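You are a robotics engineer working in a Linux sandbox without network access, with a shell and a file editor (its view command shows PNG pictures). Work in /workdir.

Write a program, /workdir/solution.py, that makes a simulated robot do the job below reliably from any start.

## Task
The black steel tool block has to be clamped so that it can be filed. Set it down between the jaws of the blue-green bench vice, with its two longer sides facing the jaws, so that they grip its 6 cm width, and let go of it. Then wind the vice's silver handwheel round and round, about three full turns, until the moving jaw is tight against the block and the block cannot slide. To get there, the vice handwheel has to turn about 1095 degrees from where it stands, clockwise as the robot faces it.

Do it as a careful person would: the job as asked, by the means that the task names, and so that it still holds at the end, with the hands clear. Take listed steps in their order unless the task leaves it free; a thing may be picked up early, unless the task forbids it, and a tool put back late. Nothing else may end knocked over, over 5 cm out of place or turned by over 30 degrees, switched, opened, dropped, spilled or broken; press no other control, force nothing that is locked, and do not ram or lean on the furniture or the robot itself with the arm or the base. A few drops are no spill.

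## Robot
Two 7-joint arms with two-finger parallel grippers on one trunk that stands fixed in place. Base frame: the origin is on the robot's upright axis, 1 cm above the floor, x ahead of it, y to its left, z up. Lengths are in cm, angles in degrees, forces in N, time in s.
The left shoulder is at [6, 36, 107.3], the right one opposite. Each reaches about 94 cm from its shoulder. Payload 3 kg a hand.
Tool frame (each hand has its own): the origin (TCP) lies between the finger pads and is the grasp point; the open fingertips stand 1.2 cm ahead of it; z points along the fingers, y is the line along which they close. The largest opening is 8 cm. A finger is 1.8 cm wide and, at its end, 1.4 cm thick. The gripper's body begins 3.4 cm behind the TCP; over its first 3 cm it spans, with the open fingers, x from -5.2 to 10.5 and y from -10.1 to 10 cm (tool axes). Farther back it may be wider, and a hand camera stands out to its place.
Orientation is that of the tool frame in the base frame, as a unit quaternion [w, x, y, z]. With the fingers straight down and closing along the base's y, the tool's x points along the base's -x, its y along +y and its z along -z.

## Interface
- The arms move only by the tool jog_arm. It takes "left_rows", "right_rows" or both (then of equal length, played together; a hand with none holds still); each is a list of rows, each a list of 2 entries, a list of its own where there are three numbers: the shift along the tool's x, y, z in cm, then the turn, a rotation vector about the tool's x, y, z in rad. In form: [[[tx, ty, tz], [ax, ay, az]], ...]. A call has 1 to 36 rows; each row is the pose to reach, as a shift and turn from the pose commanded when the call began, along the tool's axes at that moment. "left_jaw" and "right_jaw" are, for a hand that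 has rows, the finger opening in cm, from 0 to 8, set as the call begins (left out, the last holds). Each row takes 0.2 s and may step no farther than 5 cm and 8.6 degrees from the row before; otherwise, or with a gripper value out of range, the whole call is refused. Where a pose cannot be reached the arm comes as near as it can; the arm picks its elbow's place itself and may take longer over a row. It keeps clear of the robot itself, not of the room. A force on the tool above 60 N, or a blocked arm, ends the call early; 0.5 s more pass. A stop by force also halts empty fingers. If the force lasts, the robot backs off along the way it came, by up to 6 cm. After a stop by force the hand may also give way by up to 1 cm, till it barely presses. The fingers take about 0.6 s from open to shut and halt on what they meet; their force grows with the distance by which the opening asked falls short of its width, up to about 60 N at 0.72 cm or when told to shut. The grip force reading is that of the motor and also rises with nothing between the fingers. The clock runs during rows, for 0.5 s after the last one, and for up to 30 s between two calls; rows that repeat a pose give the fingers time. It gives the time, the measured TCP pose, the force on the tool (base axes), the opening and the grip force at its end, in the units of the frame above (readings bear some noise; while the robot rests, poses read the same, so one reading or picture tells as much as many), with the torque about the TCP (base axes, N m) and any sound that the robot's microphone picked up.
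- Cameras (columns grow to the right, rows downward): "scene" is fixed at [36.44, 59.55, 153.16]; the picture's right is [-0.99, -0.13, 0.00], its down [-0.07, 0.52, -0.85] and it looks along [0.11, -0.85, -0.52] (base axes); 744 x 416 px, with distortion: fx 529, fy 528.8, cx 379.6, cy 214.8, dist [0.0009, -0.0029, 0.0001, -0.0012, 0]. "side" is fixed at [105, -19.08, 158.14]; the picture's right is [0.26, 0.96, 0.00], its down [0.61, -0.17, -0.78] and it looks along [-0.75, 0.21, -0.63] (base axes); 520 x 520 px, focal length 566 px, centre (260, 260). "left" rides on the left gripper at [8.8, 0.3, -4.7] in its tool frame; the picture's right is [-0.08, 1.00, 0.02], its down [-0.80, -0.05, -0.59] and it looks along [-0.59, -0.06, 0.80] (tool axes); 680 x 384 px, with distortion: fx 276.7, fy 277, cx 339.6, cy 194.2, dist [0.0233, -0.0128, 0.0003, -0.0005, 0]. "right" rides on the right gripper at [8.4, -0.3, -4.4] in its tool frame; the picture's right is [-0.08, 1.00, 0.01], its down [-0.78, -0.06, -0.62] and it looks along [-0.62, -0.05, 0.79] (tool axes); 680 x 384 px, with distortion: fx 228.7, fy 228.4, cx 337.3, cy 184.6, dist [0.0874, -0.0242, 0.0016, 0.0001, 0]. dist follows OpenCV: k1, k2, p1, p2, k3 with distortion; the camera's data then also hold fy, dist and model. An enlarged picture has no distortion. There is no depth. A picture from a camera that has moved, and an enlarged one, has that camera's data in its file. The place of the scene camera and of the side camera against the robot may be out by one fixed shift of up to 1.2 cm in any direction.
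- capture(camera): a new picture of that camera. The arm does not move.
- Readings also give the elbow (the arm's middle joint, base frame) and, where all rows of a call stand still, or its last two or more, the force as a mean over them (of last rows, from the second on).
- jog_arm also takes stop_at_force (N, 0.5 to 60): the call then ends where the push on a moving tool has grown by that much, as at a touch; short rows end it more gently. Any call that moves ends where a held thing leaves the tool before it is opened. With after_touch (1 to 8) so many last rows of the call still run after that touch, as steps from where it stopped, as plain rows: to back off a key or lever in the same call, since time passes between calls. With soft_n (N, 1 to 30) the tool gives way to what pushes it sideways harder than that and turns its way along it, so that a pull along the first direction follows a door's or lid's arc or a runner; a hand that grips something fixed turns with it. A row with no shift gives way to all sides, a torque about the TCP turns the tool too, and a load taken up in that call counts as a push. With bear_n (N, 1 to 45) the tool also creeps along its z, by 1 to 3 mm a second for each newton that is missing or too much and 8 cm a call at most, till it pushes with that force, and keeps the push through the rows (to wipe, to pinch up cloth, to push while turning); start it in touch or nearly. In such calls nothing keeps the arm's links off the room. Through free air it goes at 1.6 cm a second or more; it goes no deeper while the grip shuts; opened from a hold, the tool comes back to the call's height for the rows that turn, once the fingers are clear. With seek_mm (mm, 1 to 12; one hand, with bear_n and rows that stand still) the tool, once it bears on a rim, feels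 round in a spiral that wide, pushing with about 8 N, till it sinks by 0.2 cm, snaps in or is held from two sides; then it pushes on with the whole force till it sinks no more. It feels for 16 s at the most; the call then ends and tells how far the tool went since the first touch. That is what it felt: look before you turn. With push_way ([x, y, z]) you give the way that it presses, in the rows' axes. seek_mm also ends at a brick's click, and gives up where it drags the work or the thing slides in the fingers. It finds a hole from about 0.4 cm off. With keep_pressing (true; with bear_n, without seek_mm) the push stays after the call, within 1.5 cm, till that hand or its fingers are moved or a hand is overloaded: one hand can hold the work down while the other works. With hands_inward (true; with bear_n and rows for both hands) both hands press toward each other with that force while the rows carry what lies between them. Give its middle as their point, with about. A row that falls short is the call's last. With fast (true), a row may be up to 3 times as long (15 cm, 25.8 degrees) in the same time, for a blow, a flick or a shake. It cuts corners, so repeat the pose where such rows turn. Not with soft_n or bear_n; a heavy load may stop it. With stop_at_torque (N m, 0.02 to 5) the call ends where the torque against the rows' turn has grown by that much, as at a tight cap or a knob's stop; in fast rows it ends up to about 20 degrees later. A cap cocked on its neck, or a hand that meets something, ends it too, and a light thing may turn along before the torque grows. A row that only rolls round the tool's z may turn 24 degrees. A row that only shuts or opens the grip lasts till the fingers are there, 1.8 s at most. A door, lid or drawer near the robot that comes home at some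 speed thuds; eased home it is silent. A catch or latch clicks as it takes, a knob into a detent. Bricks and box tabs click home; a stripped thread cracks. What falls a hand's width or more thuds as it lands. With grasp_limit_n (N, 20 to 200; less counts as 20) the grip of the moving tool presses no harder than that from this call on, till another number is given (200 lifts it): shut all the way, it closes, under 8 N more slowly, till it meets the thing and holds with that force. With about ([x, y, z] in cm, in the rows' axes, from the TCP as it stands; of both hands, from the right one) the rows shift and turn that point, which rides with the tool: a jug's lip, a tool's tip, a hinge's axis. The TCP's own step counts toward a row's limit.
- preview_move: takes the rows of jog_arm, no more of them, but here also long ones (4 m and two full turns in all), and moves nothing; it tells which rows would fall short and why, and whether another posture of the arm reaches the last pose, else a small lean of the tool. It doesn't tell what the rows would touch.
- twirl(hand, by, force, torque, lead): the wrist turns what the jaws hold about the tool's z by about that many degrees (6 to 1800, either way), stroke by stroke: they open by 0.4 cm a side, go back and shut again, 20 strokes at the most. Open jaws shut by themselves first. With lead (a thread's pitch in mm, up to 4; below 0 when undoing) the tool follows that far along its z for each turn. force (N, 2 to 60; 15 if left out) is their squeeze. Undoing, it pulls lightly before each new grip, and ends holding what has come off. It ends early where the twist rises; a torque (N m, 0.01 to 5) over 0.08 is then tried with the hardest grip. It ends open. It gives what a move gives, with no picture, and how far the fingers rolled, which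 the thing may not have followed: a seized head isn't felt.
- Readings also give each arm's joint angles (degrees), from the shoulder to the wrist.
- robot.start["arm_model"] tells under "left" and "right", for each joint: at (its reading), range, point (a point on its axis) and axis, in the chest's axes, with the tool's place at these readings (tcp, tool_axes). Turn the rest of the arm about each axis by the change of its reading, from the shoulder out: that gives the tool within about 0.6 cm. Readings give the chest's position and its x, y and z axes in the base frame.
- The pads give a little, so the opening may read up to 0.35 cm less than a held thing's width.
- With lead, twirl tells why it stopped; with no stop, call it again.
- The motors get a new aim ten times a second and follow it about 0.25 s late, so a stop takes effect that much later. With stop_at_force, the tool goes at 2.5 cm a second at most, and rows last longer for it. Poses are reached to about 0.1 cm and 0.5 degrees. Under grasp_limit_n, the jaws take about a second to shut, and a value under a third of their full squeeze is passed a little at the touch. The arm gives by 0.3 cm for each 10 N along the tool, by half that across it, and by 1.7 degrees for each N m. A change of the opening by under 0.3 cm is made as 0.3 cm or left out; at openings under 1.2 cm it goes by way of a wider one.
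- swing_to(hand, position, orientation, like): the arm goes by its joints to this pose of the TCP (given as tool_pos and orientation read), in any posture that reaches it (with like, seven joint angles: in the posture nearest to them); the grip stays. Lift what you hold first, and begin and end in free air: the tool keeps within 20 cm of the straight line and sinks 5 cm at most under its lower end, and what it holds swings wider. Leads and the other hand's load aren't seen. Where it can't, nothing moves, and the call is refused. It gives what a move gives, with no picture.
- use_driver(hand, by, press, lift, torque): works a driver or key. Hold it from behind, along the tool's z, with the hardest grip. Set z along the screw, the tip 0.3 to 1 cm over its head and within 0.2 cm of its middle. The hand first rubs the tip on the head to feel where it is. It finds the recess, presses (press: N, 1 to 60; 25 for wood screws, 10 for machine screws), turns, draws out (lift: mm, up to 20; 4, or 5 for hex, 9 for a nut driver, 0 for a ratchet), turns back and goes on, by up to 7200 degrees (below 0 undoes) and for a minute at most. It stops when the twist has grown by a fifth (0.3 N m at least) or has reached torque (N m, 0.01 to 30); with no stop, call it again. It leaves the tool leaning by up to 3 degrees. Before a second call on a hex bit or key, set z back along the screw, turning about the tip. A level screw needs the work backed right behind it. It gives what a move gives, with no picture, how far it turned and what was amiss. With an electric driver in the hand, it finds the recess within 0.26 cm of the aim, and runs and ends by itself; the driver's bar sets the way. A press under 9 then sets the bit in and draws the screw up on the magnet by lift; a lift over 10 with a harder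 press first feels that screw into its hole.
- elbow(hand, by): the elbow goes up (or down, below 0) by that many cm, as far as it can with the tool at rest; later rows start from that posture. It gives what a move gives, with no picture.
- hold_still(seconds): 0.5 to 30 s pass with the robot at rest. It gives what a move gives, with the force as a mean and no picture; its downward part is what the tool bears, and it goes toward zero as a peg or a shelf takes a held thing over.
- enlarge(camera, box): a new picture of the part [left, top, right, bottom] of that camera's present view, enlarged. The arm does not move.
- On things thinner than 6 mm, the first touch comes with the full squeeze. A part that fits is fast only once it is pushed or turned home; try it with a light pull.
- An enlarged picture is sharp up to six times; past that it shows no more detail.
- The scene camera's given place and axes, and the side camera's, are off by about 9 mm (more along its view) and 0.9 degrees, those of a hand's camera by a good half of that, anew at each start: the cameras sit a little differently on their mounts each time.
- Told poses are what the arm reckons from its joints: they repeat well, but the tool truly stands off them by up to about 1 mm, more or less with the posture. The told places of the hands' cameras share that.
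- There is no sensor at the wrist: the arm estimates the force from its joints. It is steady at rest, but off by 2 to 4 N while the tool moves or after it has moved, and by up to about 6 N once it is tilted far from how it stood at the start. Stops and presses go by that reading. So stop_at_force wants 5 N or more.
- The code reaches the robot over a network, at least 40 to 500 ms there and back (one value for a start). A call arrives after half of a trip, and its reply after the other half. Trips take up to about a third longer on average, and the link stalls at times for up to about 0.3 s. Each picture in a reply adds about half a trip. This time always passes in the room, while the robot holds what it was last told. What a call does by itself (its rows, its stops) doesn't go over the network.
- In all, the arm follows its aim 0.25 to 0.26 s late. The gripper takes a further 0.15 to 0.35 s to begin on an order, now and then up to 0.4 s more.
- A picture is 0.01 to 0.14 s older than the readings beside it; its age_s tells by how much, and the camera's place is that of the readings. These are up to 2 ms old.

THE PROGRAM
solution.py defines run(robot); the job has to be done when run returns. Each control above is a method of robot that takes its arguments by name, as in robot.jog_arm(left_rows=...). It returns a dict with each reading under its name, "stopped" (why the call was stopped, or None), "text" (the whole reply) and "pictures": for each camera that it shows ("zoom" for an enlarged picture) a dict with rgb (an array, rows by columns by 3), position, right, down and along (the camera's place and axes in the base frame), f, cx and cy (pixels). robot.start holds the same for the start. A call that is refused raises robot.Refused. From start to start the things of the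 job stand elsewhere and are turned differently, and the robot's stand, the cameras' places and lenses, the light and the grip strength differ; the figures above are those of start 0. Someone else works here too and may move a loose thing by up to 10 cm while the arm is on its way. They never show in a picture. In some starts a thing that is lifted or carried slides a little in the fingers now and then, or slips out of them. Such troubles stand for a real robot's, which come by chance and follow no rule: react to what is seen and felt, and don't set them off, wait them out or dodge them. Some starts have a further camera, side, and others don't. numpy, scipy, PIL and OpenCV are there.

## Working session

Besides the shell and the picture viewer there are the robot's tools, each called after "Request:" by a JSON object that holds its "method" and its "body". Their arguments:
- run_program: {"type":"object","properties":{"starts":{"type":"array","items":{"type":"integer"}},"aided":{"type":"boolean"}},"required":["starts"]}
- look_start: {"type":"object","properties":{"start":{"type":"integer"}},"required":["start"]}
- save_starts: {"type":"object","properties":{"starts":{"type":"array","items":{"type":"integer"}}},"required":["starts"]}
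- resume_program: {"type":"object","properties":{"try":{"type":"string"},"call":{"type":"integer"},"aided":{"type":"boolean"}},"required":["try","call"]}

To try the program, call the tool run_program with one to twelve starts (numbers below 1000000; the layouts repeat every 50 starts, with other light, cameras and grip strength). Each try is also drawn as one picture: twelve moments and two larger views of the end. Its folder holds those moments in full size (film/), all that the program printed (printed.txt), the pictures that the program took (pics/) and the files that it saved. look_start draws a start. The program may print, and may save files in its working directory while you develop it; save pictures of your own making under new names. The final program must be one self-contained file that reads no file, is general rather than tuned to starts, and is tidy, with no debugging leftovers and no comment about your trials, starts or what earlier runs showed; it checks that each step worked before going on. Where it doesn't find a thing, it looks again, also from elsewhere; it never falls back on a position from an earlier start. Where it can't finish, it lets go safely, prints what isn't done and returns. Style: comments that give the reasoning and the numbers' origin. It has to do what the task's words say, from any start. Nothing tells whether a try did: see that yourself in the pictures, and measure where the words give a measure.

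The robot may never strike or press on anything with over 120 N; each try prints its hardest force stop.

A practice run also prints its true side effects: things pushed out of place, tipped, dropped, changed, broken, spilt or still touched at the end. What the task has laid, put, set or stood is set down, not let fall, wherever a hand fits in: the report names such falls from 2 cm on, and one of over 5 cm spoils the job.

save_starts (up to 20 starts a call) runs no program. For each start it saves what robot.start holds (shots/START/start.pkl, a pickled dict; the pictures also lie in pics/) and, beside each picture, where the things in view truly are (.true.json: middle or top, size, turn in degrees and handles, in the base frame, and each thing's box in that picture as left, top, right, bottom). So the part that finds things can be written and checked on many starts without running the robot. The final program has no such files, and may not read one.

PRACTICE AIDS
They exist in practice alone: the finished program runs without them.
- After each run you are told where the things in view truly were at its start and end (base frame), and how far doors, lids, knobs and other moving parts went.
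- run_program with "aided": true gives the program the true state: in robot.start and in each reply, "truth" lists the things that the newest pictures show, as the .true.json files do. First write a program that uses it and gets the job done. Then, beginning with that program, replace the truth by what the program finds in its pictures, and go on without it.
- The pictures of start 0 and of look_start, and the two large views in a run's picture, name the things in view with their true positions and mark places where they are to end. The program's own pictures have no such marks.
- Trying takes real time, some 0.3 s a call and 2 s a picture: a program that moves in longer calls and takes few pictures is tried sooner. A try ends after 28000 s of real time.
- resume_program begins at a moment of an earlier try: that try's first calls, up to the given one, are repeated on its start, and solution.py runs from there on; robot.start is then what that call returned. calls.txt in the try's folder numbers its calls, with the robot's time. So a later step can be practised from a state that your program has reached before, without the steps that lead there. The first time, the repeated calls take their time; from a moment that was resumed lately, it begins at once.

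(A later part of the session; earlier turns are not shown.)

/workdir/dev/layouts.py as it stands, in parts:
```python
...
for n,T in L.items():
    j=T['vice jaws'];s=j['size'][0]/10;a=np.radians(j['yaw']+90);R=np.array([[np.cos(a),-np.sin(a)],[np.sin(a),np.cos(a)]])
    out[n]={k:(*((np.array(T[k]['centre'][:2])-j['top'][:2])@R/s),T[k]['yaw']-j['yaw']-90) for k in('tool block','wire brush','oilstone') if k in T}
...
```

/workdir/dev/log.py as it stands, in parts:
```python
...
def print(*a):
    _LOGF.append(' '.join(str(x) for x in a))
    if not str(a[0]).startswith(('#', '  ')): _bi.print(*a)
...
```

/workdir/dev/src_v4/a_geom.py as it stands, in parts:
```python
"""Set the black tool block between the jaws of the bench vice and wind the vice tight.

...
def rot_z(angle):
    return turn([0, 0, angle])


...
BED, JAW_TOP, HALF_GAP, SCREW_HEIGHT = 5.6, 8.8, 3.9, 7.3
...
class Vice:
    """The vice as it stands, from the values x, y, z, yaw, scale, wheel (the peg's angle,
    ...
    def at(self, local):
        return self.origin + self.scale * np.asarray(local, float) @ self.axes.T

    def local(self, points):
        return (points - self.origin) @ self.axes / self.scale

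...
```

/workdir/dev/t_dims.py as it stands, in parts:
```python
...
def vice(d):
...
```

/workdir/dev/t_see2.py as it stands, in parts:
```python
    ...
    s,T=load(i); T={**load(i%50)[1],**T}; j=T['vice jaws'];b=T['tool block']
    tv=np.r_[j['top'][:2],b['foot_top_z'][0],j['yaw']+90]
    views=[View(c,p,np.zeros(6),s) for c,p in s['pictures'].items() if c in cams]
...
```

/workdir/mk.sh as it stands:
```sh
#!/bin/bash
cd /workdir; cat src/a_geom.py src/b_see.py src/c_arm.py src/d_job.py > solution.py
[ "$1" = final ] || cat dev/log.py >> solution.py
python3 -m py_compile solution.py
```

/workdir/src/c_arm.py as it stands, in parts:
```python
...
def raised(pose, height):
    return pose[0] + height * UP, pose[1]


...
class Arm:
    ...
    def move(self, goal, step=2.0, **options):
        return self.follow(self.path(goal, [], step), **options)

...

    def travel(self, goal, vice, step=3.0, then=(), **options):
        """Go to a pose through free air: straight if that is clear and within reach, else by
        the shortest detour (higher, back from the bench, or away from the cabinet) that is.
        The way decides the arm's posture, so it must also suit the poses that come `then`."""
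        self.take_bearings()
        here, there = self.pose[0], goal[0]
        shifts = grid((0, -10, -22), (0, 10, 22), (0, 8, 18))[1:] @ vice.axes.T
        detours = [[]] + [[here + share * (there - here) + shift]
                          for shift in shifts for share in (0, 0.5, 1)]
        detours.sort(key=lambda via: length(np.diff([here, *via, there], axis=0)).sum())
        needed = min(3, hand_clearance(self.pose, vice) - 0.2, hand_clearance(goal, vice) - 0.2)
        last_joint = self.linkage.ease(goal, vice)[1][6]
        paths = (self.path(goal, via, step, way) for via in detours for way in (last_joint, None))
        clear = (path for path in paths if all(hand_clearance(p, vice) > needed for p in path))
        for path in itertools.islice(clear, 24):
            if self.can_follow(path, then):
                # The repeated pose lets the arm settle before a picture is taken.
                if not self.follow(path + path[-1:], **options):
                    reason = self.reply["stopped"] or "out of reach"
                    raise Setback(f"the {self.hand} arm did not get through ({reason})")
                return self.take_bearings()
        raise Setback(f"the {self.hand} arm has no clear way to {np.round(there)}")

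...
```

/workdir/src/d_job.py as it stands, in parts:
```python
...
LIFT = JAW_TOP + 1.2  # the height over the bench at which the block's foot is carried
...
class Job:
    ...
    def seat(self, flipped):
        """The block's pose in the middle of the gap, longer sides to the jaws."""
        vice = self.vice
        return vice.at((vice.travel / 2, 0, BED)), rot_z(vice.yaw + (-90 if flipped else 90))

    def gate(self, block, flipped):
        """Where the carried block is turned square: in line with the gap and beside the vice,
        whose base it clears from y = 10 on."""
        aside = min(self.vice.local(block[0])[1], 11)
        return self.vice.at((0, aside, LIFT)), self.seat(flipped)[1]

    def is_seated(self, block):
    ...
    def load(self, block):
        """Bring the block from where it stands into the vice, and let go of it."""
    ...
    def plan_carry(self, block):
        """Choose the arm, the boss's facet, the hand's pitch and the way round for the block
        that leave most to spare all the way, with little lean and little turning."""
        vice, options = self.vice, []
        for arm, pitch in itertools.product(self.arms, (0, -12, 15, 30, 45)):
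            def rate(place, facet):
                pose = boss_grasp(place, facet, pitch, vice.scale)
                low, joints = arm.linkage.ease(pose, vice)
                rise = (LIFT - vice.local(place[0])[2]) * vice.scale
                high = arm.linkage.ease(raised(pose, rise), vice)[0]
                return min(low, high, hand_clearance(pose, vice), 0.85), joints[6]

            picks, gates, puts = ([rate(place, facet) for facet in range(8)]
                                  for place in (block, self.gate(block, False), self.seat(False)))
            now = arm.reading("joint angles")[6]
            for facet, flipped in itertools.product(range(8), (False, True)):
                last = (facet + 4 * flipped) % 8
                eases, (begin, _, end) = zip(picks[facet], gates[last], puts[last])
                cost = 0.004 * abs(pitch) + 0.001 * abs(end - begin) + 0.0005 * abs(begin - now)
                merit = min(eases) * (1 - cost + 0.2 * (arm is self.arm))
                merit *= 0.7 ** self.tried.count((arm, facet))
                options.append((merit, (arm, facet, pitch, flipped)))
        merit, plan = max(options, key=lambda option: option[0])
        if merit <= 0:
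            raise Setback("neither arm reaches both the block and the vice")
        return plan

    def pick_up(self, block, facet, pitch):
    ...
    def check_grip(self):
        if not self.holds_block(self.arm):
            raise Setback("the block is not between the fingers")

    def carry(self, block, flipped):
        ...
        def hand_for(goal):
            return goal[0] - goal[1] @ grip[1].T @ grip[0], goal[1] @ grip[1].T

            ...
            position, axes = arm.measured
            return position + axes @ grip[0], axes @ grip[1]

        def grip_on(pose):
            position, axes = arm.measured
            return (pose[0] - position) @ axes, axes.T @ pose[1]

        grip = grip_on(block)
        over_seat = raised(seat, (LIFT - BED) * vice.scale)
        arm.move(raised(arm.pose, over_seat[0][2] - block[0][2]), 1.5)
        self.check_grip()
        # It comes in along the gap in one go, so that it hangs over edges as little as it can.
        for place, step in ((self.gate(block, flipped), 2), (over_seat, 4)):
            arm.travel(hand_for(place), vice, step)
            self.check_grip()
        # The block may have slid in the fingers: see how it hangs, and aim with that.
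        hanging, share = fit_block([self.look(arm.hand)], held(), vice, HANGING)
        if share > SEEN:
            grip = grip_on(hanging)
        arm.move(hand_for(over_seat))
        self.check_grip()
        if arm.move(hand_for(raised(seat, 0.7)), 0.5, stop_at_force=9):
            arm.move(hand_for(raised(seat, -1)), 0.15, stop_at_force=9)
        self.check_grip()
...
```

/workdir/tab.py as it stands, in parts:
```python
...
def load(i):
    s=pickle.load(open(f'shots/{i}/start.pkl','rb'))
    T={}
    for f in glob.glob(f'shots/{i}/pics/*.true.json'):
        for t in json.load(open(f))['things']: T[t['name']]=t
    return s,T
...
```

View /tmp/routes.png

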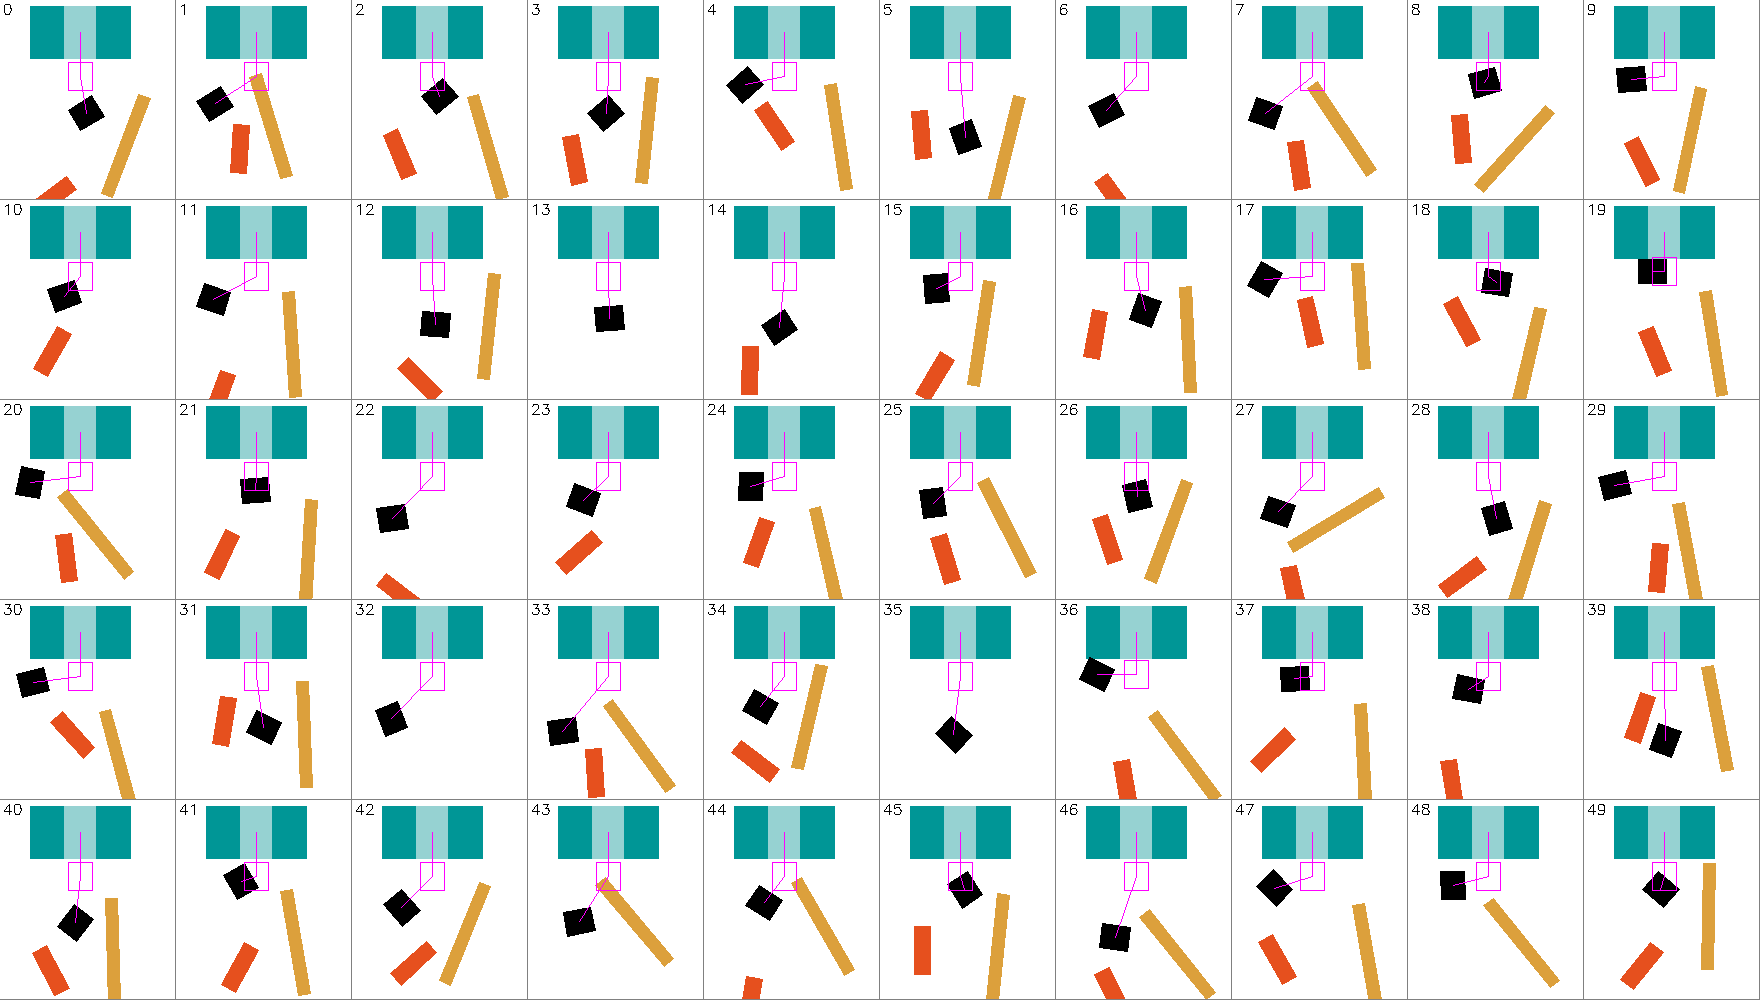

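```bash
cd /workdir && cp -r src dev/src_v5 && python3 - <<'EOF'
def sub(path, *pairs):
    s = open(path).read()
    for a, b in pairs:
        assert s.count(a) == 1, a
        s = s.replace(a, b)
    open(path, 'w').write(s)
sub('src/c_arm.py',
('''    def travel(self, goal, vice, step=3.0, then=(), **options):
        """Go to a pose through free air: straight if that is clear and within reach, else by
        the shortest detour (higher, back from the bench, or away from the cabinet) that is.
        The way decides the arm's posture, so it must also suit the poses that come `then`."""
''','''    def travel(self, goal, vice, step=3.0, through=None, then=(), **options):
        """Go to a pose through free air, by the first way that is clear and within reach:
        `through` a given point, straight, or by a detour (higher, back from the bench, or away
        from the cabinet). The way decides the arm's posture, so it must also suit the poses that
        come `then`."""
'''),
('''axis=0)).sum())
        needed =''','''axis=0)).sum())
        if through is not None:
            detours.insert(0, [through])
        needed ='''))
sub('src/d_job.py',
('''    def gate(self, block, flipped):
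        """Where the carried block is turned square: in line with the gap and beside the vice,
        whose base it clears from y = 10 on."""
        aside = min(self.vice.local(block[0])[1], 11)
        return self.vice.at((0, aside, LIFT)), self.seat(flipped)[1]
''','''    def square_over(self, place, flipped):
        """The block's pose at carrying height right over a place, square to the jaws."""
        x, y, _ = self.vice.local(place[0])
        return self.vice.at((x, y, LIFT)), self.seat(flipped)[1]
'''),
('''            picks, gates, puts = ([rate(place, facet) for facet in range(8)]
                                  for place in (block, self.gate(block, False), self.seat(False)))
''','''            stops = block, self.square_over(block, False), self.seat(False)
            picks, turns, puts = ([rate(place, facet) for facet in range(8)] for place in stops)
'''),
('gates[last]','turns[last]'),
('''        over_seat = raised(seat, (LIFT - BED) * vice.scale)
        arm.move(raised(arm.pose, over_seat[0][2] - block[0][2]), 1.5)
        self.check_grip()
        # It comes in along the gap in one go, so that it hangs over edges as little as it can.
        for place, step in ((self.gate(block, flipped), 2), (over_seat, 4)):
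            arm.travel(hand_for(place), vice, step)
            self.check_grip()
''','''        squared, over_seat = (self.square_over(place, flipped) for place in (block, seat))
        arm.move(raised(arm.pose, squared[0][2] - block[0][2]), 1.5)
        self.check_grip()
        # A kilo of steel should hang over tools and edges as little as it can. So it is turned
        # over its own bare place, and then crosses in one go, coming in along the gap from just
        # outside the vice's base, which it clears from y = 10 on.
        arm.travel(hand_for(squared), vice, then=[hand_for(over_seat)])
        self.check_grip()
        gate = vice.at((0, min(vice.local(block[0])[1], 11), LIFT)), seat[1]
        arm.travel(hand_for(over_seat), vice, 4.5, through=hand_for(gate)[0])
        self.check_grip()
'''))
EOF
./mk.sh final; awk 'length>100' solution.py | wc -l
cat > dev/t_plan2.py <<'EOF'
import sys,glob,json,pickle
src=sys.argv[1]
exec(''.join(open(src+'/'+f).read() for f in('a_geom.py','b_see.py','c_arm.py','d_job.py')).replace("        return plan\n","        return plan, merit\n"))
class R: pass
for i in range(500,550):
    s=pickle.load(open(f'shots/{i}/start.pkl','rb'));T={}
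    for f in glob.glob(f'shots/{i}/pics/*.true.json'):
        d=json.load(open(f))
        for t in (d if isinstance(d,list) else d.get('things',d)): T[t['name']]=t
    j=T['vice jaws'];b=T['tool block'];r=R();r.start=s
    job=Job(r);job.vice=v=Vice([*j['top'][:2],b['foot_top_z'][0],j['yaw']+90,j['size'][0]/10,0,0])
    blk=(np.r_[b['centre'][:2],b['foot_top_z'][0]],rot_z(b['yaw']))
    def pl(blk):
        try: (a,f,p,fl),m=job.plan_carry(blk)
        except Setback: return 'FAIL'
        return f"{a.hand[0]}{p}:{m:.2f}"
    moves=[[0,0,0],[5,8,0]]+([[-4,8,0],[9,0,0],[-4,-3,0]] if i in(502,507) else [])
    print(i,*[pl((blk[0]+v.axes@m,rot_z(25*k)@blk[1])) for k,m in enumerate(moves)],flush=True)
EOF
export OMP_NUM_THREADS=1
python3 dev/t_plan2.py dev/src_v5 > /tmp/p_old.txt & python3 dev/t_plan2.py src > /tmp/p_new.txt; wait
paste /tmp/p_old.txt /tmp/p_new.txt | awk -F'\t' '$1!=$2'; grep -c FAIL /tmp/p_old.txt /tmp/p_new.txt; wc -l /tmp/p_new.txt
```

```text
0
501 r0:0.81 r0:0.79	501 r0:0.81 r0:0.80
512 r-12:0.74 l-12:0.71	512 l-12:0.72 l-12:0.71
531 l-12:0.71 l-12:0.69	531 l-12:0.71 l-12:0.67
535 r-12:0.73 l30:0.45	535 r-12:0.73 l30:0.39
539 l0:0.85 l0:0.84	539 l0:0.85 l0:0.83
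543 r0:0.79 r0:0.78	543 r0:0.80 r0:0.79
546 r0:0.79 r0:0.77	546 r0:0.80 r0:0.77
/tmp/p_old.txt:0
/tmp/p_new.txt:0
50 /tmp/p_new.txt
```

```bash
cd /workdir && ./mk.sh && echo built
```

```text
built
```

Request:
{"method": "run_program", "body": {"starts": [744,649,657,652,670,693]}}

```text
start 744: the program ran to its end; ended at 310 s after 185 calls; force stops 0; side effects: none; picture: runs/057_start744/film.png
truly, at the start (base frame, cm): tool block middle [61.2, 8.4, 82.6], turned 35.0 degrees; vice jaws top [66.1, -8.0, 85.0], turned -89.0 degrees; vice handwheel middle [52.0, -8.2, 87.0], turned to 0.0 degrees (shut 0.0, open 360.0); blast cabinet door middle [57.6, -53.0, 100.8], turned to 0.0 degrees (shut 0.0, open 110.0); vice jaw middle [60.7, -8.0, 86.6], slid to 0.0 (shut -1.4, open 2.3)
truly, at the end (base frame, cm): tool block middle [67.0, -8.0, 87.8], turned 91.0 degrees; vice jaws top [66.1, -8.0, 85.0], turned -89.0 degrees; vice handwheel middle [52.0, -8.3, 86.9], turned to 1102.6 degrees (shut 0.0, open 360.0); vice jaw middle [62.4, -8.0, 86.6], slid to 1.71 (shut -1.4, open 2.3); wire brush middle [74.8, 14.2, 81.7], turned -119.0 degrees; rusty hub middle [86.5, 3.9, 82.3], turned 175.0 degrees; blast cabinet door middle [57.6, -53.0, 100.8], turned to 0.0 degrees (shut 0.0, open 110.0)
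truly, parts that move: vice handwheel turns from 0 (shut) to 360 (open) degrees: 0 at the start, -0.6 to 1102.7 on the way, 1102.6 at the end; blast cabinet door turns from 0 (shut) to 110 (open) degrees: 0 at the start, 0 to 0 on the way, 0 at the end; vice jaw slides from -14 (shut) to 23 (open) mm: 0 at the start, 0 to 17.1 on the way, 17.1 at the end; wire wheel brush turns from 0 (shut) to 360 (open) degrees: 0 at the start, 0 to 0 on the way, 0 at the end
Looking again, since the block is not between the fingers.
Looking again, since the block is not between the fingers.
The block is clamped; the handwheel has turned 1102 degrees.

start 649: the program ran to its end; ended at 264 s after 155 calls; force stops 0; side effects: none; picture: runs/057_start649/film.png
truly, at the start (base frame, cm): tool block middle [69.2, 11.8, 85.4], turned 47.0 degrees; vice jaws top [71.4, -1.9, 87.9], turned -84.0 degrees; vice handwheel middle [56.8, -3.4, 89.9], turned to -0.0 degrees (shut 0.0, open 360.0); blast cabinet door middle [66.6, -49.2, 104.2], turned to 0.0 degrees (shut 0.0, open 110.0); vice jaw middle [65.9, -2.5, 89.6], slid to -0.0 (shut -1.4, open 2.4)
truly, at the end (base frame, cm): tool block middle [72.3, -1.8, 90.8], turned 96.0 degrees; vice jaws top [71.4, -1.9, 87.9], turned -84.0 degrees; vice handwheel middle [56.8, -3.5, 89.9], turned to 1101.6 degrees (shut 0.0, open 360.0); vice jaw middle [67.6, -2.3, 89.6], slid to 1.77 (shut -1.4, open 2.4); wire brush middle [79.9, 19.4, 84.5], turned -83.0 degrees; oilstone middle [62.8, 29.6, 83.6], turned -45.0 degrees; blast cabinet door middle [66.6, -49.2, 104.2], turned to 0.0 degrees (shut 0.0, open 110.0); rusty hub middle [95.7, 7.4, 85.1], turned -157.0 degrees; rusty hub middle [93.2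, 16.7, 85.1], turned 78.0 degrees
truly, parts that move: vice handwheel turns from 0 (shut) to 360 (open) degrees: -0 at the start, -0.6 to 1102.7 on the way, 1101.6 at the end; blast cabinet door turns from 0 (shut) to 110 (open) degrees: 0 at the start, 0 to 0 on the way, 0 at the end; vice jaw slides from -14 (shut) to 24 (open) mm: -0 at the start, -0 to 17.7 on the way, 17.7 at the end; finishing bench right drawer slides from 0 (shut) to 359 (open) mm: 0 at the start, 0 to 0 on the way, 0 at the end; wire wheel brush turns from 0 (shut) to 360 (open) degrees: 0 at the start, 0 to 0 on the way, 0 at the end
The block is clamped; the handwheel has turned 1101 degrees.

start 657: the program ran to its end; ended at 301 s after 422 calls; force stops 0; side effects: none; picture: runs/057_start657/film.png
truly, at the start (base frame, cm): tool block middle [43.2, -42.6, 93.8], turned -30.0 degrees; vice jaws top [34.9, -66.3, 96.6], turned -139.0 degrees; vice handwheel middle [24.3, -54.0, 98.8], turned to -0.0 degrees (shut 0.0, open 360.0); vice jaw middle [30.9, -61.6, 98.4], slid to -0.0 (shut -1.6, open 2.7)
truly, at the end (base frame, cm): tool block middle [35.5, -67.1, 99.8], turned 41.0 degrees; vice jaws top [34.9, -66.3, 96.6], turned -139.0 degrees; vice handwheel middle [24.2, -54.1, 98.8], turned to 1100.6 degrees (shut 0.0, open 360.0); vice jaw middle [32.2, -63.1, 98.4], slid to 1.97 (shut -1.6, open 2.7); wire brush middle [59.8, -55.4, 92.8], turned -173.0 degrees; oilstone middle [59.5, -40.3, 91.8], turned -147.0 degrees
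truly, parts that move: vice handwheel turns from 0 (shut) to 360 (open) degrees: -0 at the start, -0 to 1100.6 on the way, 1100.6 at the end; vice jaw slides from -16 (shut) to 27 (open) mm: -0 at the start, -0 to 19.7 on the way, 19.7 at the end; finishing bench right drawer slides from 0 (shut) to 399 (open) mm: 0 at the start, 0 to 0 on the way, 0 at the end
The block is clamped; the handwheel has turned 1101 degrees.

start 652: the program ran to its end; ended at 275 s after 160 calls; force stops 0; side effects: none; picture: runs/057_start652/film.png
truly, at the start (base frame, cm): tool block middle [50.5, 55.8, 93.0], turned 6.0 degrees; vice jaws top [61.6, 42.3, 95.8], turned -44.0 degrees; vice handwheel middle [50.3, 30.6, 98.0], turned to 0.0 degrees (shut 0.0, open 360.0)
truly, at the end (base frame, cm): tool block middle [62.2, 43.0, 99.0], turned -44.0 degrees; vice jaws top [61.6, 42.3, 95.8], turned -44.0 degrees; vice handwheel middle [50.4, 30.5, 98.0], turned to 1097.9 degrees (shut 0.0, open 360.0); vice jaw middle [58.6, 39.2, 97.6], slid to 1.95 (shut -1.6, open 2.7); wire brush middle [49.7, 74.4, 92.0], turned -60.0 degrees; oilstone middle [32.0, 58.8, 91.0], turned -67.0 degrees; wire wheel brush middle [36.4, 93.3, 106.9], turned to 0.0 degrees (shut 0.0, open 360.0); rusty hub middle [67.0, 72.6, 92.7], turned -133.0 degrees; rusty hub middle [60.2, 80.9, 92.7], turned 102.0 degrees
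truly, parts that move: vice handwheel turns from 0 (shut) to 360 (open) degrees: 0 at the start, -0.9 to 1097.9 on the way, 1097.9 at the end; vice jaw slides from -16 (shut) to 27 (open) mm: 0 at the start, 0 to 19.5 on the way, 19.5 at the end; finishing bench right drawer slides from 0 (shut) to 397 (open) mm: 0 at the start, 0 to 0 on the way, 0 at the end; wire wheel brush turns from 0 (shut) to 360 (open) degrees: 0 at the start, 0 to 0 on the way, 0 at the end
The block is clamped; the handwheel has turned 1098 degrees.

start 670: the program ran to its end; ended at 298 s after 177 calls; force stops 0; side effects: none; picture: runs/057_start670/film.png
truly, at the start (base frame, cm): tool block middle [55.3, 2.8, 80.6], turned -73.0 degrees; vice jaws top [68.0, -7.7, 83.0], turned -84.0 degrees; vice handwheel middle [54.0, -9.1, 84.9], turned to -0.0 degrees (shut 0.0, open 360.0); oilstone middle [61.9, 21.1, 78.9], turned -91.0 degrees; wire brush middle [69.2, 16.4, 79.7], turned -123.0 degrees; wire wheel brush middle [80.1, 40.2, 92.7], turned to 0.0 degrees (shut 0.0, open 360.0); blast cabinet door middle [63.5, -53.1, 98.7], turned to 0.0 degrees (shut 0.0, open 110.0); vice jaw middle [62.6, -8.2, 84.6], slid to -0.0 (shut -1.4, open 2.3); burred hub middle [58.9, 45.4, 80.3], turned 122.0 degrees
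truly, at the end (base frame, cm): tool block middle [68.8, -7.6, 85.8], turned -84.0 degrees; vice jaws top [68.0, -7.7, 83.0], turned -84.0 degrees; vice handwheel middle [54.0, -9.2, 84.9], turned to 1102.6 degrees (shut 0.0, open 360.0); vice jaw middle [64.3, -8.0, 84.6], slid to 1.7 (shut -1.4, open 2.3); wire brush middle [69.2, 16.4, 79.7], turned -123.0 degrees; rusty hub middle [86.3, 1.4, 80.3], turned -179.0 degrees; oilstone middle [61.9, 21.1, 78.9], turned -91.0 degrees; rusty hub middle [87.3, 10.6, 80.3], turned 57.0 degrees; to blast tray middle [87.5, 10.6, 79.0], turned -94.0 degrees; finishing bench right drawer middle [73.1, 10.6, 66.2], slid to 0.0 (shut 0.0, open 34.5)
truly, parts that move: vice handwheel turns from 0 (shut) to 360 (open) degrees: -0 at the start, -0 to 1103.4 on the way, 1102.6 at the end; wire wheel brush turns from 0 (shut) to 360 (open) degrees: 0 at the start, 0 to 0 on the way, 0 at the end; blast cabinet door turns from 0 (shut) to 110 (open) degrees: 0 at the start, 0 to 0 on the way, 0 at the end; vice jaw slides from -14 (shut) to 23 (open) mm: -0 at the start, -0 to 17 on the way, 17 at the end; finishing bench right drawer slides from 0 (shut) to 345 (open) mm: 0 at the start, 0 to 0 on the way, 0 at the end
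Looking again, since the block is not between the fingers.
The block is clamped; the handwheel has turned 1102 degrees.

start 693: the program ran to its end; ended at 275 s after 166 calls; force stops 0; side effects: none; picture: runs/057_start693/film.png
truly, at the start (base frame, cm): tool block middle [58.6, -0.7, 83.9], turned 163.0 degrees; vice jaws top [63.2, -22.8, 86.4], turned -96.0 degrees; vice handwheel middle [48.6, -21.2, 88.4], turned to -0.0 degrees (shut 0.0, open 360.0); vice jaw middle [57.6, -22.2, 88.1], slid to -0.0 (shut -1.4, open 2.4); blast cabinet door middle [48.8, -68.0, 102.7], turned to 0.0 degrees (shut 0.0, open 110.0)
truly, at the end (base frame, cm): tool block middle [64.0, -22.9, 89.3], turned -96.0 degrees; vice jaws top [63.2, -22.8, 86.4], turned -96.0 degrees; vice handwheel middle [48.6, -21.3, 88.4], turned to 1101.5 degrees (shut 0.0, open 360.0); vice jaw middle [59.4, -22.4, 88.1], slid to 1.77 (shut -1.4, open 2.4); blast cabinet door middle [48.8, -68.0, 102.7], turned to 0.0 degrees (shut 0.0, open 110.0); wire brush middle [71.8, -2.0, 83.0], turned -136.0 degrees; rusty hub middle [84.2, -15.8, 83.6], turned 169.0 degrees; oilstone middle [61.2, 17.6, 82.1], turned -125.0 degrees
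truly, parts that move: vice handwheel turns from 0 (shut) to 360 (open) degrees: -0 at the start, -0 to 1101.8 on the way, 1101.5 at the end; vice jaw slides from -14 (shut) to 24 (open) mm: -0 at the start, -0 to 17.7 on the way, 17.7 at the end; blast cabinet door turns from 0 (shut) to 110 (open) degrees: 0 at the start, 0 to 0 on the way, 0 at the end; wire wheel brush turns from 0 (shut) to 360 (open) degrees: 0 at the start, 0 to 0 on the way, 0 at the end; wire wheel motor switch turns from 0 (shut) to 90 (open) degrees: -0 at the start, -0 to -0 on the way, -0 at the end
Looking again, since the block is not where it was.
The block is clamped; the handwheel has turned 1102 degrees.
```

```bash
cd /workdir && ./mk.sh final && md5sum solution.py && R=$(ls runs | tail -1 | cut -c1-3) && for d in runs/${R}_*; do echo "== $d"; grep -E "^#.*travel<carry" $d/log.txt | sed -E 's/ p\[[^]]*\] F\[[^]]*\]//; s/ q\[[^]]*\]//; s/ d\[.*//; s/travel<carry //; s/; the commanded pose is now the measured one//' | cut -c1-130 | head -8; done
```

```text
59d216465a9f5cdcd47752be650dd2f8  solution.py
== runs/057_start649
#22 t44.0 l n8 w3.21/51.6 |loc[-0.8, 14.11, 7.71]
#24 t45.8 l n5 w3.21/51.9 |loc[-0.06, -0.17, 7.71]
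== runs/057_start652
#22 t46.5 l n8 w3.56/48.0 |loc[1.97, 16.07, 7.49]
#24 t49.0 l n5 w3.56/48.0 |loc[0.1, 0.1, 7.6]
== runs/057_start657
#22 t49.2 r n10 w3.56/41.9 |loc[-11.63, 20.24, 7.51]
#24 t51.6 r n8 w3.56/42.0 |loc[0.05, -0.01, 7.52]
== runs/057_start670
#22 t46.0 l n3 w3.09/49.2 |loc[-12.53, 12.58, 7.77]
#24 t48.2 l n6 w3.09/49.1 |loc[-0.07, 0.12, 7.78]
#47 t71.3 l n2 w3.09/48.8 |loc[-0.12, 0.36, 7.75]
#49 t72.6 l n2 w3.09/49.4 |loc[0.01, 0.02, 7.8]
== runs/057_start693
#33 t59.1 r n14 w3.2/22.4 |loc[-9.85, 12.34, 7.56]
#35 t61.2 r n6 w3.2/21.8 |loc[-0.15, -0.02, 7.55]
== runs/057_start744
#52 t83.3 l n9 w3.09/31.2 |loc[-4.99, 17.2, 7.73]
#54 t85.4 l n5 w3.09/30.9 |loc[-0.06, 0.04, 7.71]
```

Request:
{"method": "run_program", "body": {"starts": [1101,1205,1313,1419,1525,1633,1735,1843,1944,2046]}}

```text
start 1101: the program ran to its end; ended at 275 s after 157 calls; force stops 0; side effects: none; picture: runs/058_start1101/film.png
truly, at the start (base frame, cm): tool block middle [54.0, -3.2, 80.6], turned 145.0 degrees; vice jaws top [62.5, -20.2, 83.0], turned -93.0 degrees; vice handwheel middle [48.5, -19.3, 85.0], turned to 0.0 degrees (shut 0.0, open 360.0); blast cabinet door middle [50.9, -64.1, 98.6], turned to 0.0 degrees (shut 0.0, open 110.0)
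truly, at the end (base frame, cm): tool block middle [63.4, -20.2, 85.8], turned 87.0 degrees; vice jaws top [62.5, -20.2, 83.0], turned -93.0 degrees; vice handwheel middle [48.5, -19.5, 84.9], turned to 1102.0 degrees (shut 0.0, open 360.0); vice jaw middle [58.9, -20.0, 84.6], slid to 1.69 (shut -1.4, open 2.3); wire brush middle [67.1, 1.3, 79.7], turned -110.0 degrees; oilstone middle [60.2, 6.9, 78.9], turned -89.0 degrees; blast cabinet door middle [50.9, -64.1, 98.6], turned to 0.0 degrees (shut 0.0, open 110.0); rusty hub middle [86.7, -14.2, 80.3], turned 179.0 degrees; finishing bench right drawer middle [70.4, -3.1, 66.3], slid to 0.0 (shut 0.0, open 34.3)
truly, parts that move: vice handwheel turns from 0 (shut) to 360 (open) degrees: 0 at the start, 0 to 1102.2 on the way, 1102 at the end; blast cabinet door turns from 0 (shut) to 110 (open) degrees: 0 at the start, 0 to 0 on the way, 0 at the end; vice jaw slides from -14 (shut) to 23 (open) mm: 0 at the start, 0 to 16.9 on the way, 16.9 at the end; finishing bench right drawer slides from 0 (shut) to 343 (open) mm: 0 at the start, 0 to 0 on the way, 0 at the end; wire wheel brush turns from 0 (shut) to 360 (open) degrees: -0 at the start, -0 to -0 on the way, -0 at the end
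The block is clamped; the handwheel has turned 1102 degrees.

start 1205: the program ran to its end; ended at 270 s after 152 calls; force stops 0; side effects: none; picture: runs/058_start1205/film.png
truly, at the start (base frame, cm): tool block middle [66.9, 11.5, 83.7], turned -111.0 degrees; vice jaws top [65.2, -13.2, 86.1], turned -91.0 degrees; vice handwheel middle [50.9, -13.0, 88.1], turned to -0.0 degrees (shut 0.0, open 360.0); vice jaw middle [59.8, -13.1, 87.7], slid to -0.0 (shut -1.4, open 2.4); blast cabinet door middle [55.5, -58.5, 102.0], turned to 0.0 degrees (shut 0.0, open 110.0); oilstone middle [56.6, 11.1, 81.9], turned -96.0 degrees
truly, at the end (base frame, cm): tool block middle [66.1, -13.3, 89.0], turned -91.0 degrees; vice jaws top [65.2, -13.2, 86.1], turned -91.0 degrees; vice handwheel middle [50.9, -13.1, 88.1], turned to 1102.3 degrees (shut 0.0, open 360.0); vice jaw middle [61.5, -13.1, 87.7], slid to 1.73 (shut -1.4, open 2.4); oilstone middle [56.6, 11.1, 81.9], turned -96.0 degrees; blast cabinet door middle [55.5, -58.5, 102.0], turned to 0.0 degrees (shut 0.0, open 110.0); wire brush middle [76.7, 14.0, 82.8], turned -77.0 degrees; rusty hub middle [89.8, -5.6, 83.4], turned -167.0 degrees; rusty hub middle [88.8, 3.7, 83.4], turned 69.0 degrees; finishing bench right drawer middle [72.5, 4.6, 69.1], slid to 0.0 (shut 0.0, open 35.0); to blast tray middle [89.0, 3.8, 82.1], turned -83.0 degrees
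truly, parts that move: vice handwheel turns from 0 (shut) to 360 (open) degrees: -0 at the start, -0.3 to 1102.9 on the way, 1102.3 at the end; vice jaw slides from -14 (shut) to 24 (open) mm: -0 at the start, -0 to 17.3 on the way, 17.3 at the end; blast cabinet door turns from 0 (shut) to 110 (open) degrees: 0 at the start, 0 to 0 on the way, 0 at the end; wire wheel brush turns from 0 (shut) to 360 (open) degrees: 0 at the start, 0 to 0 on the way, 0 at the end; wire wheel motor switch turns from 0 (shut) to 90 (open) degrees: 0 at the start, 0 to 0 on the way, 0 at the end; finishing bench right drawer slides from 0 (shut) to 350 (open) mm: 0 at the start, 0 to 0 on the way, 0 at the end
The block is clamped; the handwheel has turned 1102 degrees.

start 1313: the program ran to its end; ended at 328 s after 153 calls; force stops 0; side effects: none; picture: runs/058_start1313/film.png
truly, at the start (base frame, cm): tool block middle [65.6, 15.5, 90.3], turned -1.0 degrees; vice jaws top [66.7, -6.7, 92.9], turned -86.0 degrees; vice handwheel middle [51.1, -7.9, 95.1], turned to -0.0 degrees (shut 0.0, open 360.0); wire wheel brush middle [81.6, 45.9, 103.6], turned to 0.0 degrees (shut 0.0, open 360.0); oilstone middle [58.6, 32.1, 88.3], turned -50.0 degrees; wire brush middle [76.6, 23.4, 89.2], turned -94.0 degrees
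truly, at the end (base frame, cm): tool block middle [67.6, -6.7, 96.0], turned -86.0 degrees; vice jaws top [66.7, -6.7, 92.9], turned -86.0 degrees; vice handwheel middle [51.1, -8.0, 95.0], turned to 1101.2 degrees (shut 0.0, open 360.0); vice jaw middle [62.6, -7.0, 94.7], slid to 1.89 (shut -1.5, open 2.6); blast cabinet door middle [60.3, -56.9, 110.3], turned to 0.0 degrees (shut 0.0, open 110.0); wire brush middle [76.6, 23.4, 89.2], turned -94.0 degrees; rusty hub middle [90.3, 8.0, 89.9], turned -178.0 degrees
truly, parts that move: vice handwheel turns from 0 (shut) to 360 (open) degrees: -0 at the start, -0 to 1101.4 on the way, 1101.2 at the end; wire wheel brush turns from 0 (shut) to 360 (open) degrees: 0 at the start, 0 to 0 on the way, 0 at the end; blast cabinet door turns from 0 (shut) to 110 (open) degrees: 0 at the start, 0 to 0 on the way, 0 at the end; vice jaw slides from -15 (shut) to 26 (open) mm: -0 at the start, -0 to 18.9 on the way, 18.9 at the end; wire wheel motor switch turns from 0 (shut) to 90 (open) degrees: -0 at the start, -0 to -0 on the way, -0 at the end
The block is clamped; the handwheel has turned 1101 degrees.

start 1419: the program ran to its end; ended at 332 s after 173 calls; force stops 0; side effects: none; picture: runs/058_start1419/film.png
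truly, at the start (base frame, cm): tool block middle [67.6, -9.1, 82.8], turned 174.0 degrees; vice jaws top [69.3, -18.7, 85.3], turned -96.0 degrees; vice handwheel middle [55.0, -17.2, 87.2], turned to -0.0 degrees (shut 0.0, open 360.0); blast cabinet door middle [55.3, -63.3, 101.3], turned to 0.0 degrees (shut 0.0, open 110.0); vice jaw middle [63.9, -18.1, 86.9], slid to -0.0 (shut -1.4, open 2.4)
truly, at the end (base frame, cm): tool block middle [70.2, -19.0, 88.1], turned 84.0 degrees; vice jaws top [69.3, -18.7, 85.3], turned -96.0 degrees; vice handwheel middle [55.0, -17.3, 87.2], turned to 1102.7 degrees (shut 0.0, open 360.0); vice jaw middle [65.6, -18.3, 86.9], slid to 1.74 (shut -1.4, open 2.4); oilstone middle [70.1, 9.7, 81.0], turned -118.0 degrees; wire brush middle [83.8, 6.4, 81.8], turned -105.0 degrees
truly, parts that move: vice handwheel turns from 0 (shut) to 360 (open) degrees: -0 at the start, -0 to 1103 on the way, 1102.7 at the end; blast cabinet door turns from 0 (shut) to 110 (open) degrees: 0 at the start, 0 to 0 on the way, 0 at the end; vice jaw slides from -14 (shut) to 24 (open) mm: -0 at the start, -0 to 17.4 on the way, 17.4 at the end; finishing bench right drawer slides from 0 (shut) to 353 (open) mm: 0 at the start, 0 to 0 on the way, 0 at the end; wire wheel brush turns from 0 (shut) to 360 (open) degrees: 0 at the start, 0 to 0 on the way, 0 at the end
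Looking again, since the block is not where it was.
The block is clamped; the handwheel has turned 1103 degrees.

start 1525: the program ran to its end; ended at 299 s after 157 calls; force stops 0; side effects: none; picture: runs/058_start1525/film.png
truly, at the start (base frame, cm): tool block middle [64.5, 4.9, 92.6], turned -96.0 degrees; vice jaws top [72.3, -13.7, 95.3], turned -88.0 degrees; vice handwheel middle [56.3, -14.1, 97.5], turned to -0.0 degrees (shut 0.0, open 360.0); blast cabinet door middle [63.4, -64.9, 113.1], turned to 0.0 degrees (shut 0.0, open 110.0); vice jaw middle [66.2, -13.9, 97.1], slid to -0.0 (shut -1.6, open 2.6); oilstone middle [67.3, 19.8, 90.6], turned -105.0 degrees
truly, at the end (base frame, cm): tool block middle [73.3, -13.7, 98.5], turned -88.0 degrees; vice jaws top [72.3, -13.7, 95.3], turned -88.0 degrees; vice handwheel middle [56.3, -14.3, 97.5], turned to 1100.0 degrees (shut 0.0, open 360.0); vice jaw middle [68.1, -13.8, 97.1], slid to 1.93 (shut -1.6, open 2.6); blast cabinet door middle [63.4, -64.9, 113.1], turned to 0.0 degrees (shut 0.0, open 110.0); wire brush middle [83.9, 12.1, 91.5], turned -115.0 degrees; oilstone middle [67.3, 19.8, 90.6], turned -105.0 degrees
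truly, parts that move: vice handwheel turns from 0 (shut) to 360 (open) degrees: -0 at the start, -0.2 to 1100.1 on the way, 1100 at the end; blast cabinet door turns from 0 (shut) to 110 (open) degrees: 0 at the start, 0 to 0 on the way, 0 at the end; vice jaw slides from -16 (shut) to 26 (open) mm: -0 at the start, -0 to 19.3 on the way, 19.3 at the end
The block is clamped; the handwheel has turned 1100 degrees.

start 1633: the program ran to its end; ended at 319 s after 155 calls; force stops 0; side effects: none; picture: runs/058_start1633/film.png
truly, at the start (base frame, cm): tool block middle [56.4, 17.3, 90.2], turned 178.0 degrees; vice jaws top [70.2, -7.2, 92.9], turned -85.0 degrees; vice handwheel middle [54.6, -8.5, 95.1], turned to -0.0 degrees (shut 0.0, open 360.0); vice jaw middle [64.2, -7.7, 94.7], slid to -0.0 (shut -1.5, open 2.6); blast cabinet door middle [64.3, -57.6, 110.3], turned to 0.0 degrees (shut 0.0, open 110.0)
truly, at the end (base frame, cm): tool block middle [71.1, -7.1, 96.0], turned 95.0 degrees; vice jaws top [70.2, -7.2, 92.9], turned -85.0 degrees; vice handwheel middle [54.6, -8.6, 95.0], turned to 1100.0 degrees (shut 0.0, open 360.0); vice jaw middle [66.1, -7.5, 94.7], slid to 1.89 (shut -1.5, open 2.6); blast cabinet door middle [64.3, -57.6, 110.3], turned to 0.0 degrees (shut 0.0, open 110.0); wire brush middle [75.6, 22.8, 89.2], turned -121.0 degrees; rusty hub middle [90.0, 6.7, 89.9], turned 175.0 degrees; oilstone middle [63.7, 28.6, 88.3], turned -88.0 degrees
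truly, parts that move: vice handwheel turns from 0 (shut) to 360 (open) degrees: -0 at the start, -0 to 1100.2 on the way, 1100 at the end; vice jaw slides from -15 (shut) to 26 (open) mm: -0 at the start, -0 to 18.9 on the way, 18.9 at the end; blast cabinet door turns from 0 (shut) to 110 (open) degrees: 0 at the start, 0 to 0 on the way, 0 at the end; finishing bench right drawer slides from 0 (shut) to 383 (open) mm: 0 at the start, 0 to 0 on the way, 0 at the end; wire wheel brush turns from 0 (shut) to 360 (open) degrees: 0 at the start, 0 to 0 on the way, 0 at the end
The block is clamped; the handwheel has turned 1100 degrees.

start 1735: the program ran to its end; ended at 295 s after 154 calls; force stops 0; side effects: none; picture: runs/058_start1735/film.png
truly, at the start (base frame, cm): tool block middle [69.8, 8.2, 90.6], turned 39.0 degrees; vice jaws top [69.6, -18.3, 93.2], turned -94.0 degrees; vice handwheel middle [54.0, -17.2, 95.4], turned to -0.0 degrees (shut 0.0, open 360.0); vice jaw middle [63.6, -17.9, 95.0], slid to -0.0 (shut -1.5, open 2.6)
truly, at the end (base frame, cm): tool block middle [70.5, -18.3, 96.3], turned 86.0 degrees; vice jaws top [69.6, -18.3, 93.2], turned -94.0 degrees; vice handwheel middle [54.0, -17.4, 95.4], turned to 1100.9 degrees (shut 0.0, open 360.0); vice jaw middle [65.5, -18.0, 95.0], slid to 1.88 (shut -1.5, open 2.6); blast cabinet door middle [56.2, -67.1, 110.6], turned to 0.0 degrees (shut 0.0, open 110.0); oilstone middle [60.8, 10.7, 88.6], turned -105.0 degrees; wire brush middle [85.7, 9.1, 89.6], turned -99.0 degrees
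truly, parts that move: vice handwheel turns from 0 (shut) to 360 (open) degrees: -0 at the start, -0.2 to 1101.3 on the way, 1100.9 at the end; vice jaw slides from -15 (shut) to 26 (open) mm: -0 at the start, -0 to 18.8 on the way, 18.8 at the end; wire wheel brush turns from 0 (shut) to 360 (open) degrees: 0 at the start, 0 to 0 on the way, 0 at the end; wire wheel motor switch turns from 0 (shut) to 90 (open) degrees: -0 at the start, -0 to -0 on the way, -0 at the end; blast cabinet door turns from 0 (shut) to 110 (open) degrees: 0 at the start, 0 to 0 on the way, 0 at the end
The block is clamped; the handwheel has turned 1101 degrees.

start 1843: the program ran to its end; ended at 296 s after 182 calls; force stops 0; side effects: none; picture: runs/058_start1843/film.png
truly, at the start (base frame, cm): tool block middle [58.6, -0.7, 83.9], turned 163.0 degrees; vice jaws top [63.2, -22.8, 86.4], turned -96.0 degrees; vice handwheel middle [48.6, -21.2, 88.4], turned to -0.0 degrees (shut 0.0, open 360.0); blast cabinet door middle [48.8, -68.0, 102.7], turned to 0.0 degrees (shut 0.0, open 110.0); oilstone middle [61.2, 17.6, 82.1], turned -125.0 degrees; vice jaw middle [57.6, -22.2, 88.1], slid to -0.0 (shut -1.4, open 2.4); wire brush middle [71.8, -2.0, 83.0], turned -136.0 degrees; wire wheel brush middle [85.8, 23.2, 96.4], turned to 0.0 degrees (shut 0.0, open 360.0)
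truly, at the end (base frame, cm): tool block middle [64.1, -22.8, 89.3], turned 84.0 degrees; vice jaws top [63.2, -22.8, 86.4], turned -96.0 degrees; vice handwheel middle [48.6, -21.3, 88.4], turned to 1101.6 degrees (shut 0.0, open 360.0); vice jaw middle [59.4, -22.3, 88.1], slid to 1.77 (shut -1.4, open 2.4); blast cabinet door middle [48.8, -68.0, 102.7], turned to 0.0 degrees (shut 0.0, open 110.0); wire brush middle [71.8, -2.0, 83.0], turned -136.0 degrees; rusty hub middle [84.2, -15.8, 83.6], turned 169.0 degrees
truly, parts that move: vice handwheel turns from 0 (shut) to 360 (open) degrees: -0 at the start, -0.1 to 1101.9 on the way, 1101.6 at the end; blast cabinet door turns from 0 (shut) to 110 (open) degrees: 0 at the start, 0 to 0 on the way, 0 at the end; vice jaw slides from -14 (shut) to 24 (open) mm: -0 at the start, -0 to 17.7 on the way, 17.7 at the end; wire wheel brush turns from 0 (shut) to 360 (open) degrees: 0 at the start, 0 to 0 on the way, 0 at the end; wire wheel motor switch turns from 0 (shut) to 90 (open) degrees: -0 at the start, -0 to -0 on the way, -0 at the end
Looking again, since the block is not between the fingers.
The block is clamped; the handwheel has turned 1102 degrees.

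start 1944: the program ran to its end; ended at 273 s after 171 calls; force stops 0; side effects: none; picture: runs/058_start1944/film.png
truly, at the start (base frame, cm): tool block middle [61.2, 8.4, 82.6], turned 35.0 degrees; vice jaws top [66.1, -8.0, 85.0], turned -89.0 degrees; vice handwheel middle [52.0, -8.2, 87.0], turned to 0.0 degrees (shut 0.0, open 360.0); vice jaw middle [60.7, -8.0, 86.6], slid to 0.0 (shut -1.4, open 2.3); blast cabinet door middle [57.6, -53.0, 100.8], turned to 0.0 degrees (shut 0.0, open 110.0)
truly, at the end (base frame, cm): tool block middle [67.0, -8.0, 87.8], turned 91.0 degrees; vice jaws top [66.1, -8.0, 85.0], turned -89.0 degrees; vice handwheel middle [52.0, -8.3, 86.9], turned to 1102.8 degrees (shut 0.0, open 360.0); vice jaw middle [62.4, -8.0, 86.6], slid to 1.71 (shut -1.4, open 2.3); wire brush middle [74.8, 14.2, 81.7], turned -119.0 degrees; rusty hub middle [86.5, 3.9, 82.3], turned 175.0 degrees; blast cabinet door middle [57.6, -53.0, 100.8], turned to 0.0 degrees (shut 0.0, open 110.0); finishing bench right drawer middle [72.9, 9.8, 68.1], slid to 0.0 (shut 0.0, open 34.6); rusty hub middle [88.5, 13.0, 82.3], turned 51.0 degrees
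truly, parts that move: vice handwheel turns from 0 (shut) to 360 (open) degrees: 0 at the start, 0 to 1102.9 on the way, 1102.8 at the end; vice jaw slides from -14 (shut) to 23 (open) mm: 0 at the start, 0 to 17.1 on the way, 17.1 at the end; blast cabinet door turns from 0 (shut) to 110 (open) degrees: 0 at the start, 0 to 0 on the way, 0 at the end; wire wheel brush turns from 0 (shut) to 360 (open) degrees: 0 at the start, 0 to 0 on the way, 0 at the end; finishing bench right drawer slides from 0 (shut) to 346 (open) mm: 0 at the start, 0 to 0 on the way, 0 at the end; wire wheel motor switch turns from 0 (shut) to 90 (open) degrees: 0 at the start, 0 to 0 on the way, 0 at the end
Looking again, since the left arm did not get through (stopped in row 3 (left hand): the held thing left the tool; the commanded pose is now the measured one).
The block is clamped; the handwheel has turned 1103 degrees.

start 2046: the program ran to its end; ended at 312 s after 181 calls; force stops 0; side effects: none; picture: runs/058_start2046/film.png
truly, at the start (base frame, cm): tool block middle [60.2, 6.5, 84.9], turned 5.0 degrees; vice jaws top [63.9, -19.1, 87.4], turned -93.0 degrees; vice handwheel middle [49.3, -18.4, 89.4], turned to -0.0 degrees (shut 0.0, open 360.0); vice jaw middle [58.3, -18.8, 89.0], slid to -0.0 (shut -1.4, open 2.4); blast cabinet door middle [52.4, -64.8, 103.5], turned to 0.0 degrees (shut 0.0, open 110.0)
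truly, at the end (base frame, cm): tool block middle [64.7, -19.2, 90.2], turned -93.0 degrees; vice jaws top [63.9, -19.1, 87.4], turned -93.0 degrees; vice handwheel middle [49.3, -18.6, 89.3], turned to 1100.9 degrees (shut 0.0, open 360.0); vice jaw middle [60.1, -18.9, 89.0], slid to 1.76 (shut -1.4, open 2.4); blast cabinet door middle [52.4, -64.8, 103.5], turned to 0.0 degrees (shut 0.0, open 110.0); wire brush middle [75.5, 9.8, 83.9], turned -132.0 degrees; oilstone middle [60.3, 19.6, 83.1], turned -119.0 degrees; rusty hub middle [89.0, -10.7, 84.6], turned -177.0 degrees; finishing bench right drawer middle [71.9, -1.3, 70.0], slid to 0.0 (shut 0.0, open 35.6)
truly, parts that move: vice handwheel turns from 0 (shut) to 360 (open) degrees: -0 at the start, -0 to 1101.5 on the way, 1100.9 at the end; vice jaw slides from -14 (shut) to 24 (open) mm: -0 at the start, -0 to 17.6 on the way, 17.6 at the end; blast cabinet door turns from 0 (shut) to 110 (open) degrees: 0 at the start, 0 to 0 on the way, 0 at the end; finishing bench right drawer slides from 0 (shut) to 356 (open) mm: 0 at the start, 0 to 0 on the way, 0 at the end; wire wheel brush turns from 0 (shut) to 360 (open) degrees: 0 at the start, 0 to 0 on the way, 0 at the end; wire wheel motor switch turns from 0 (shut) to 90 (open) degrees: -0 at the start, -0 to -0 on the way, -0 at the end
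Looking again, since the block is not where it was.
Looking again, since the block is not between the fingers.
The block is clamped; the handwheel has turned 1101 degrees.
```

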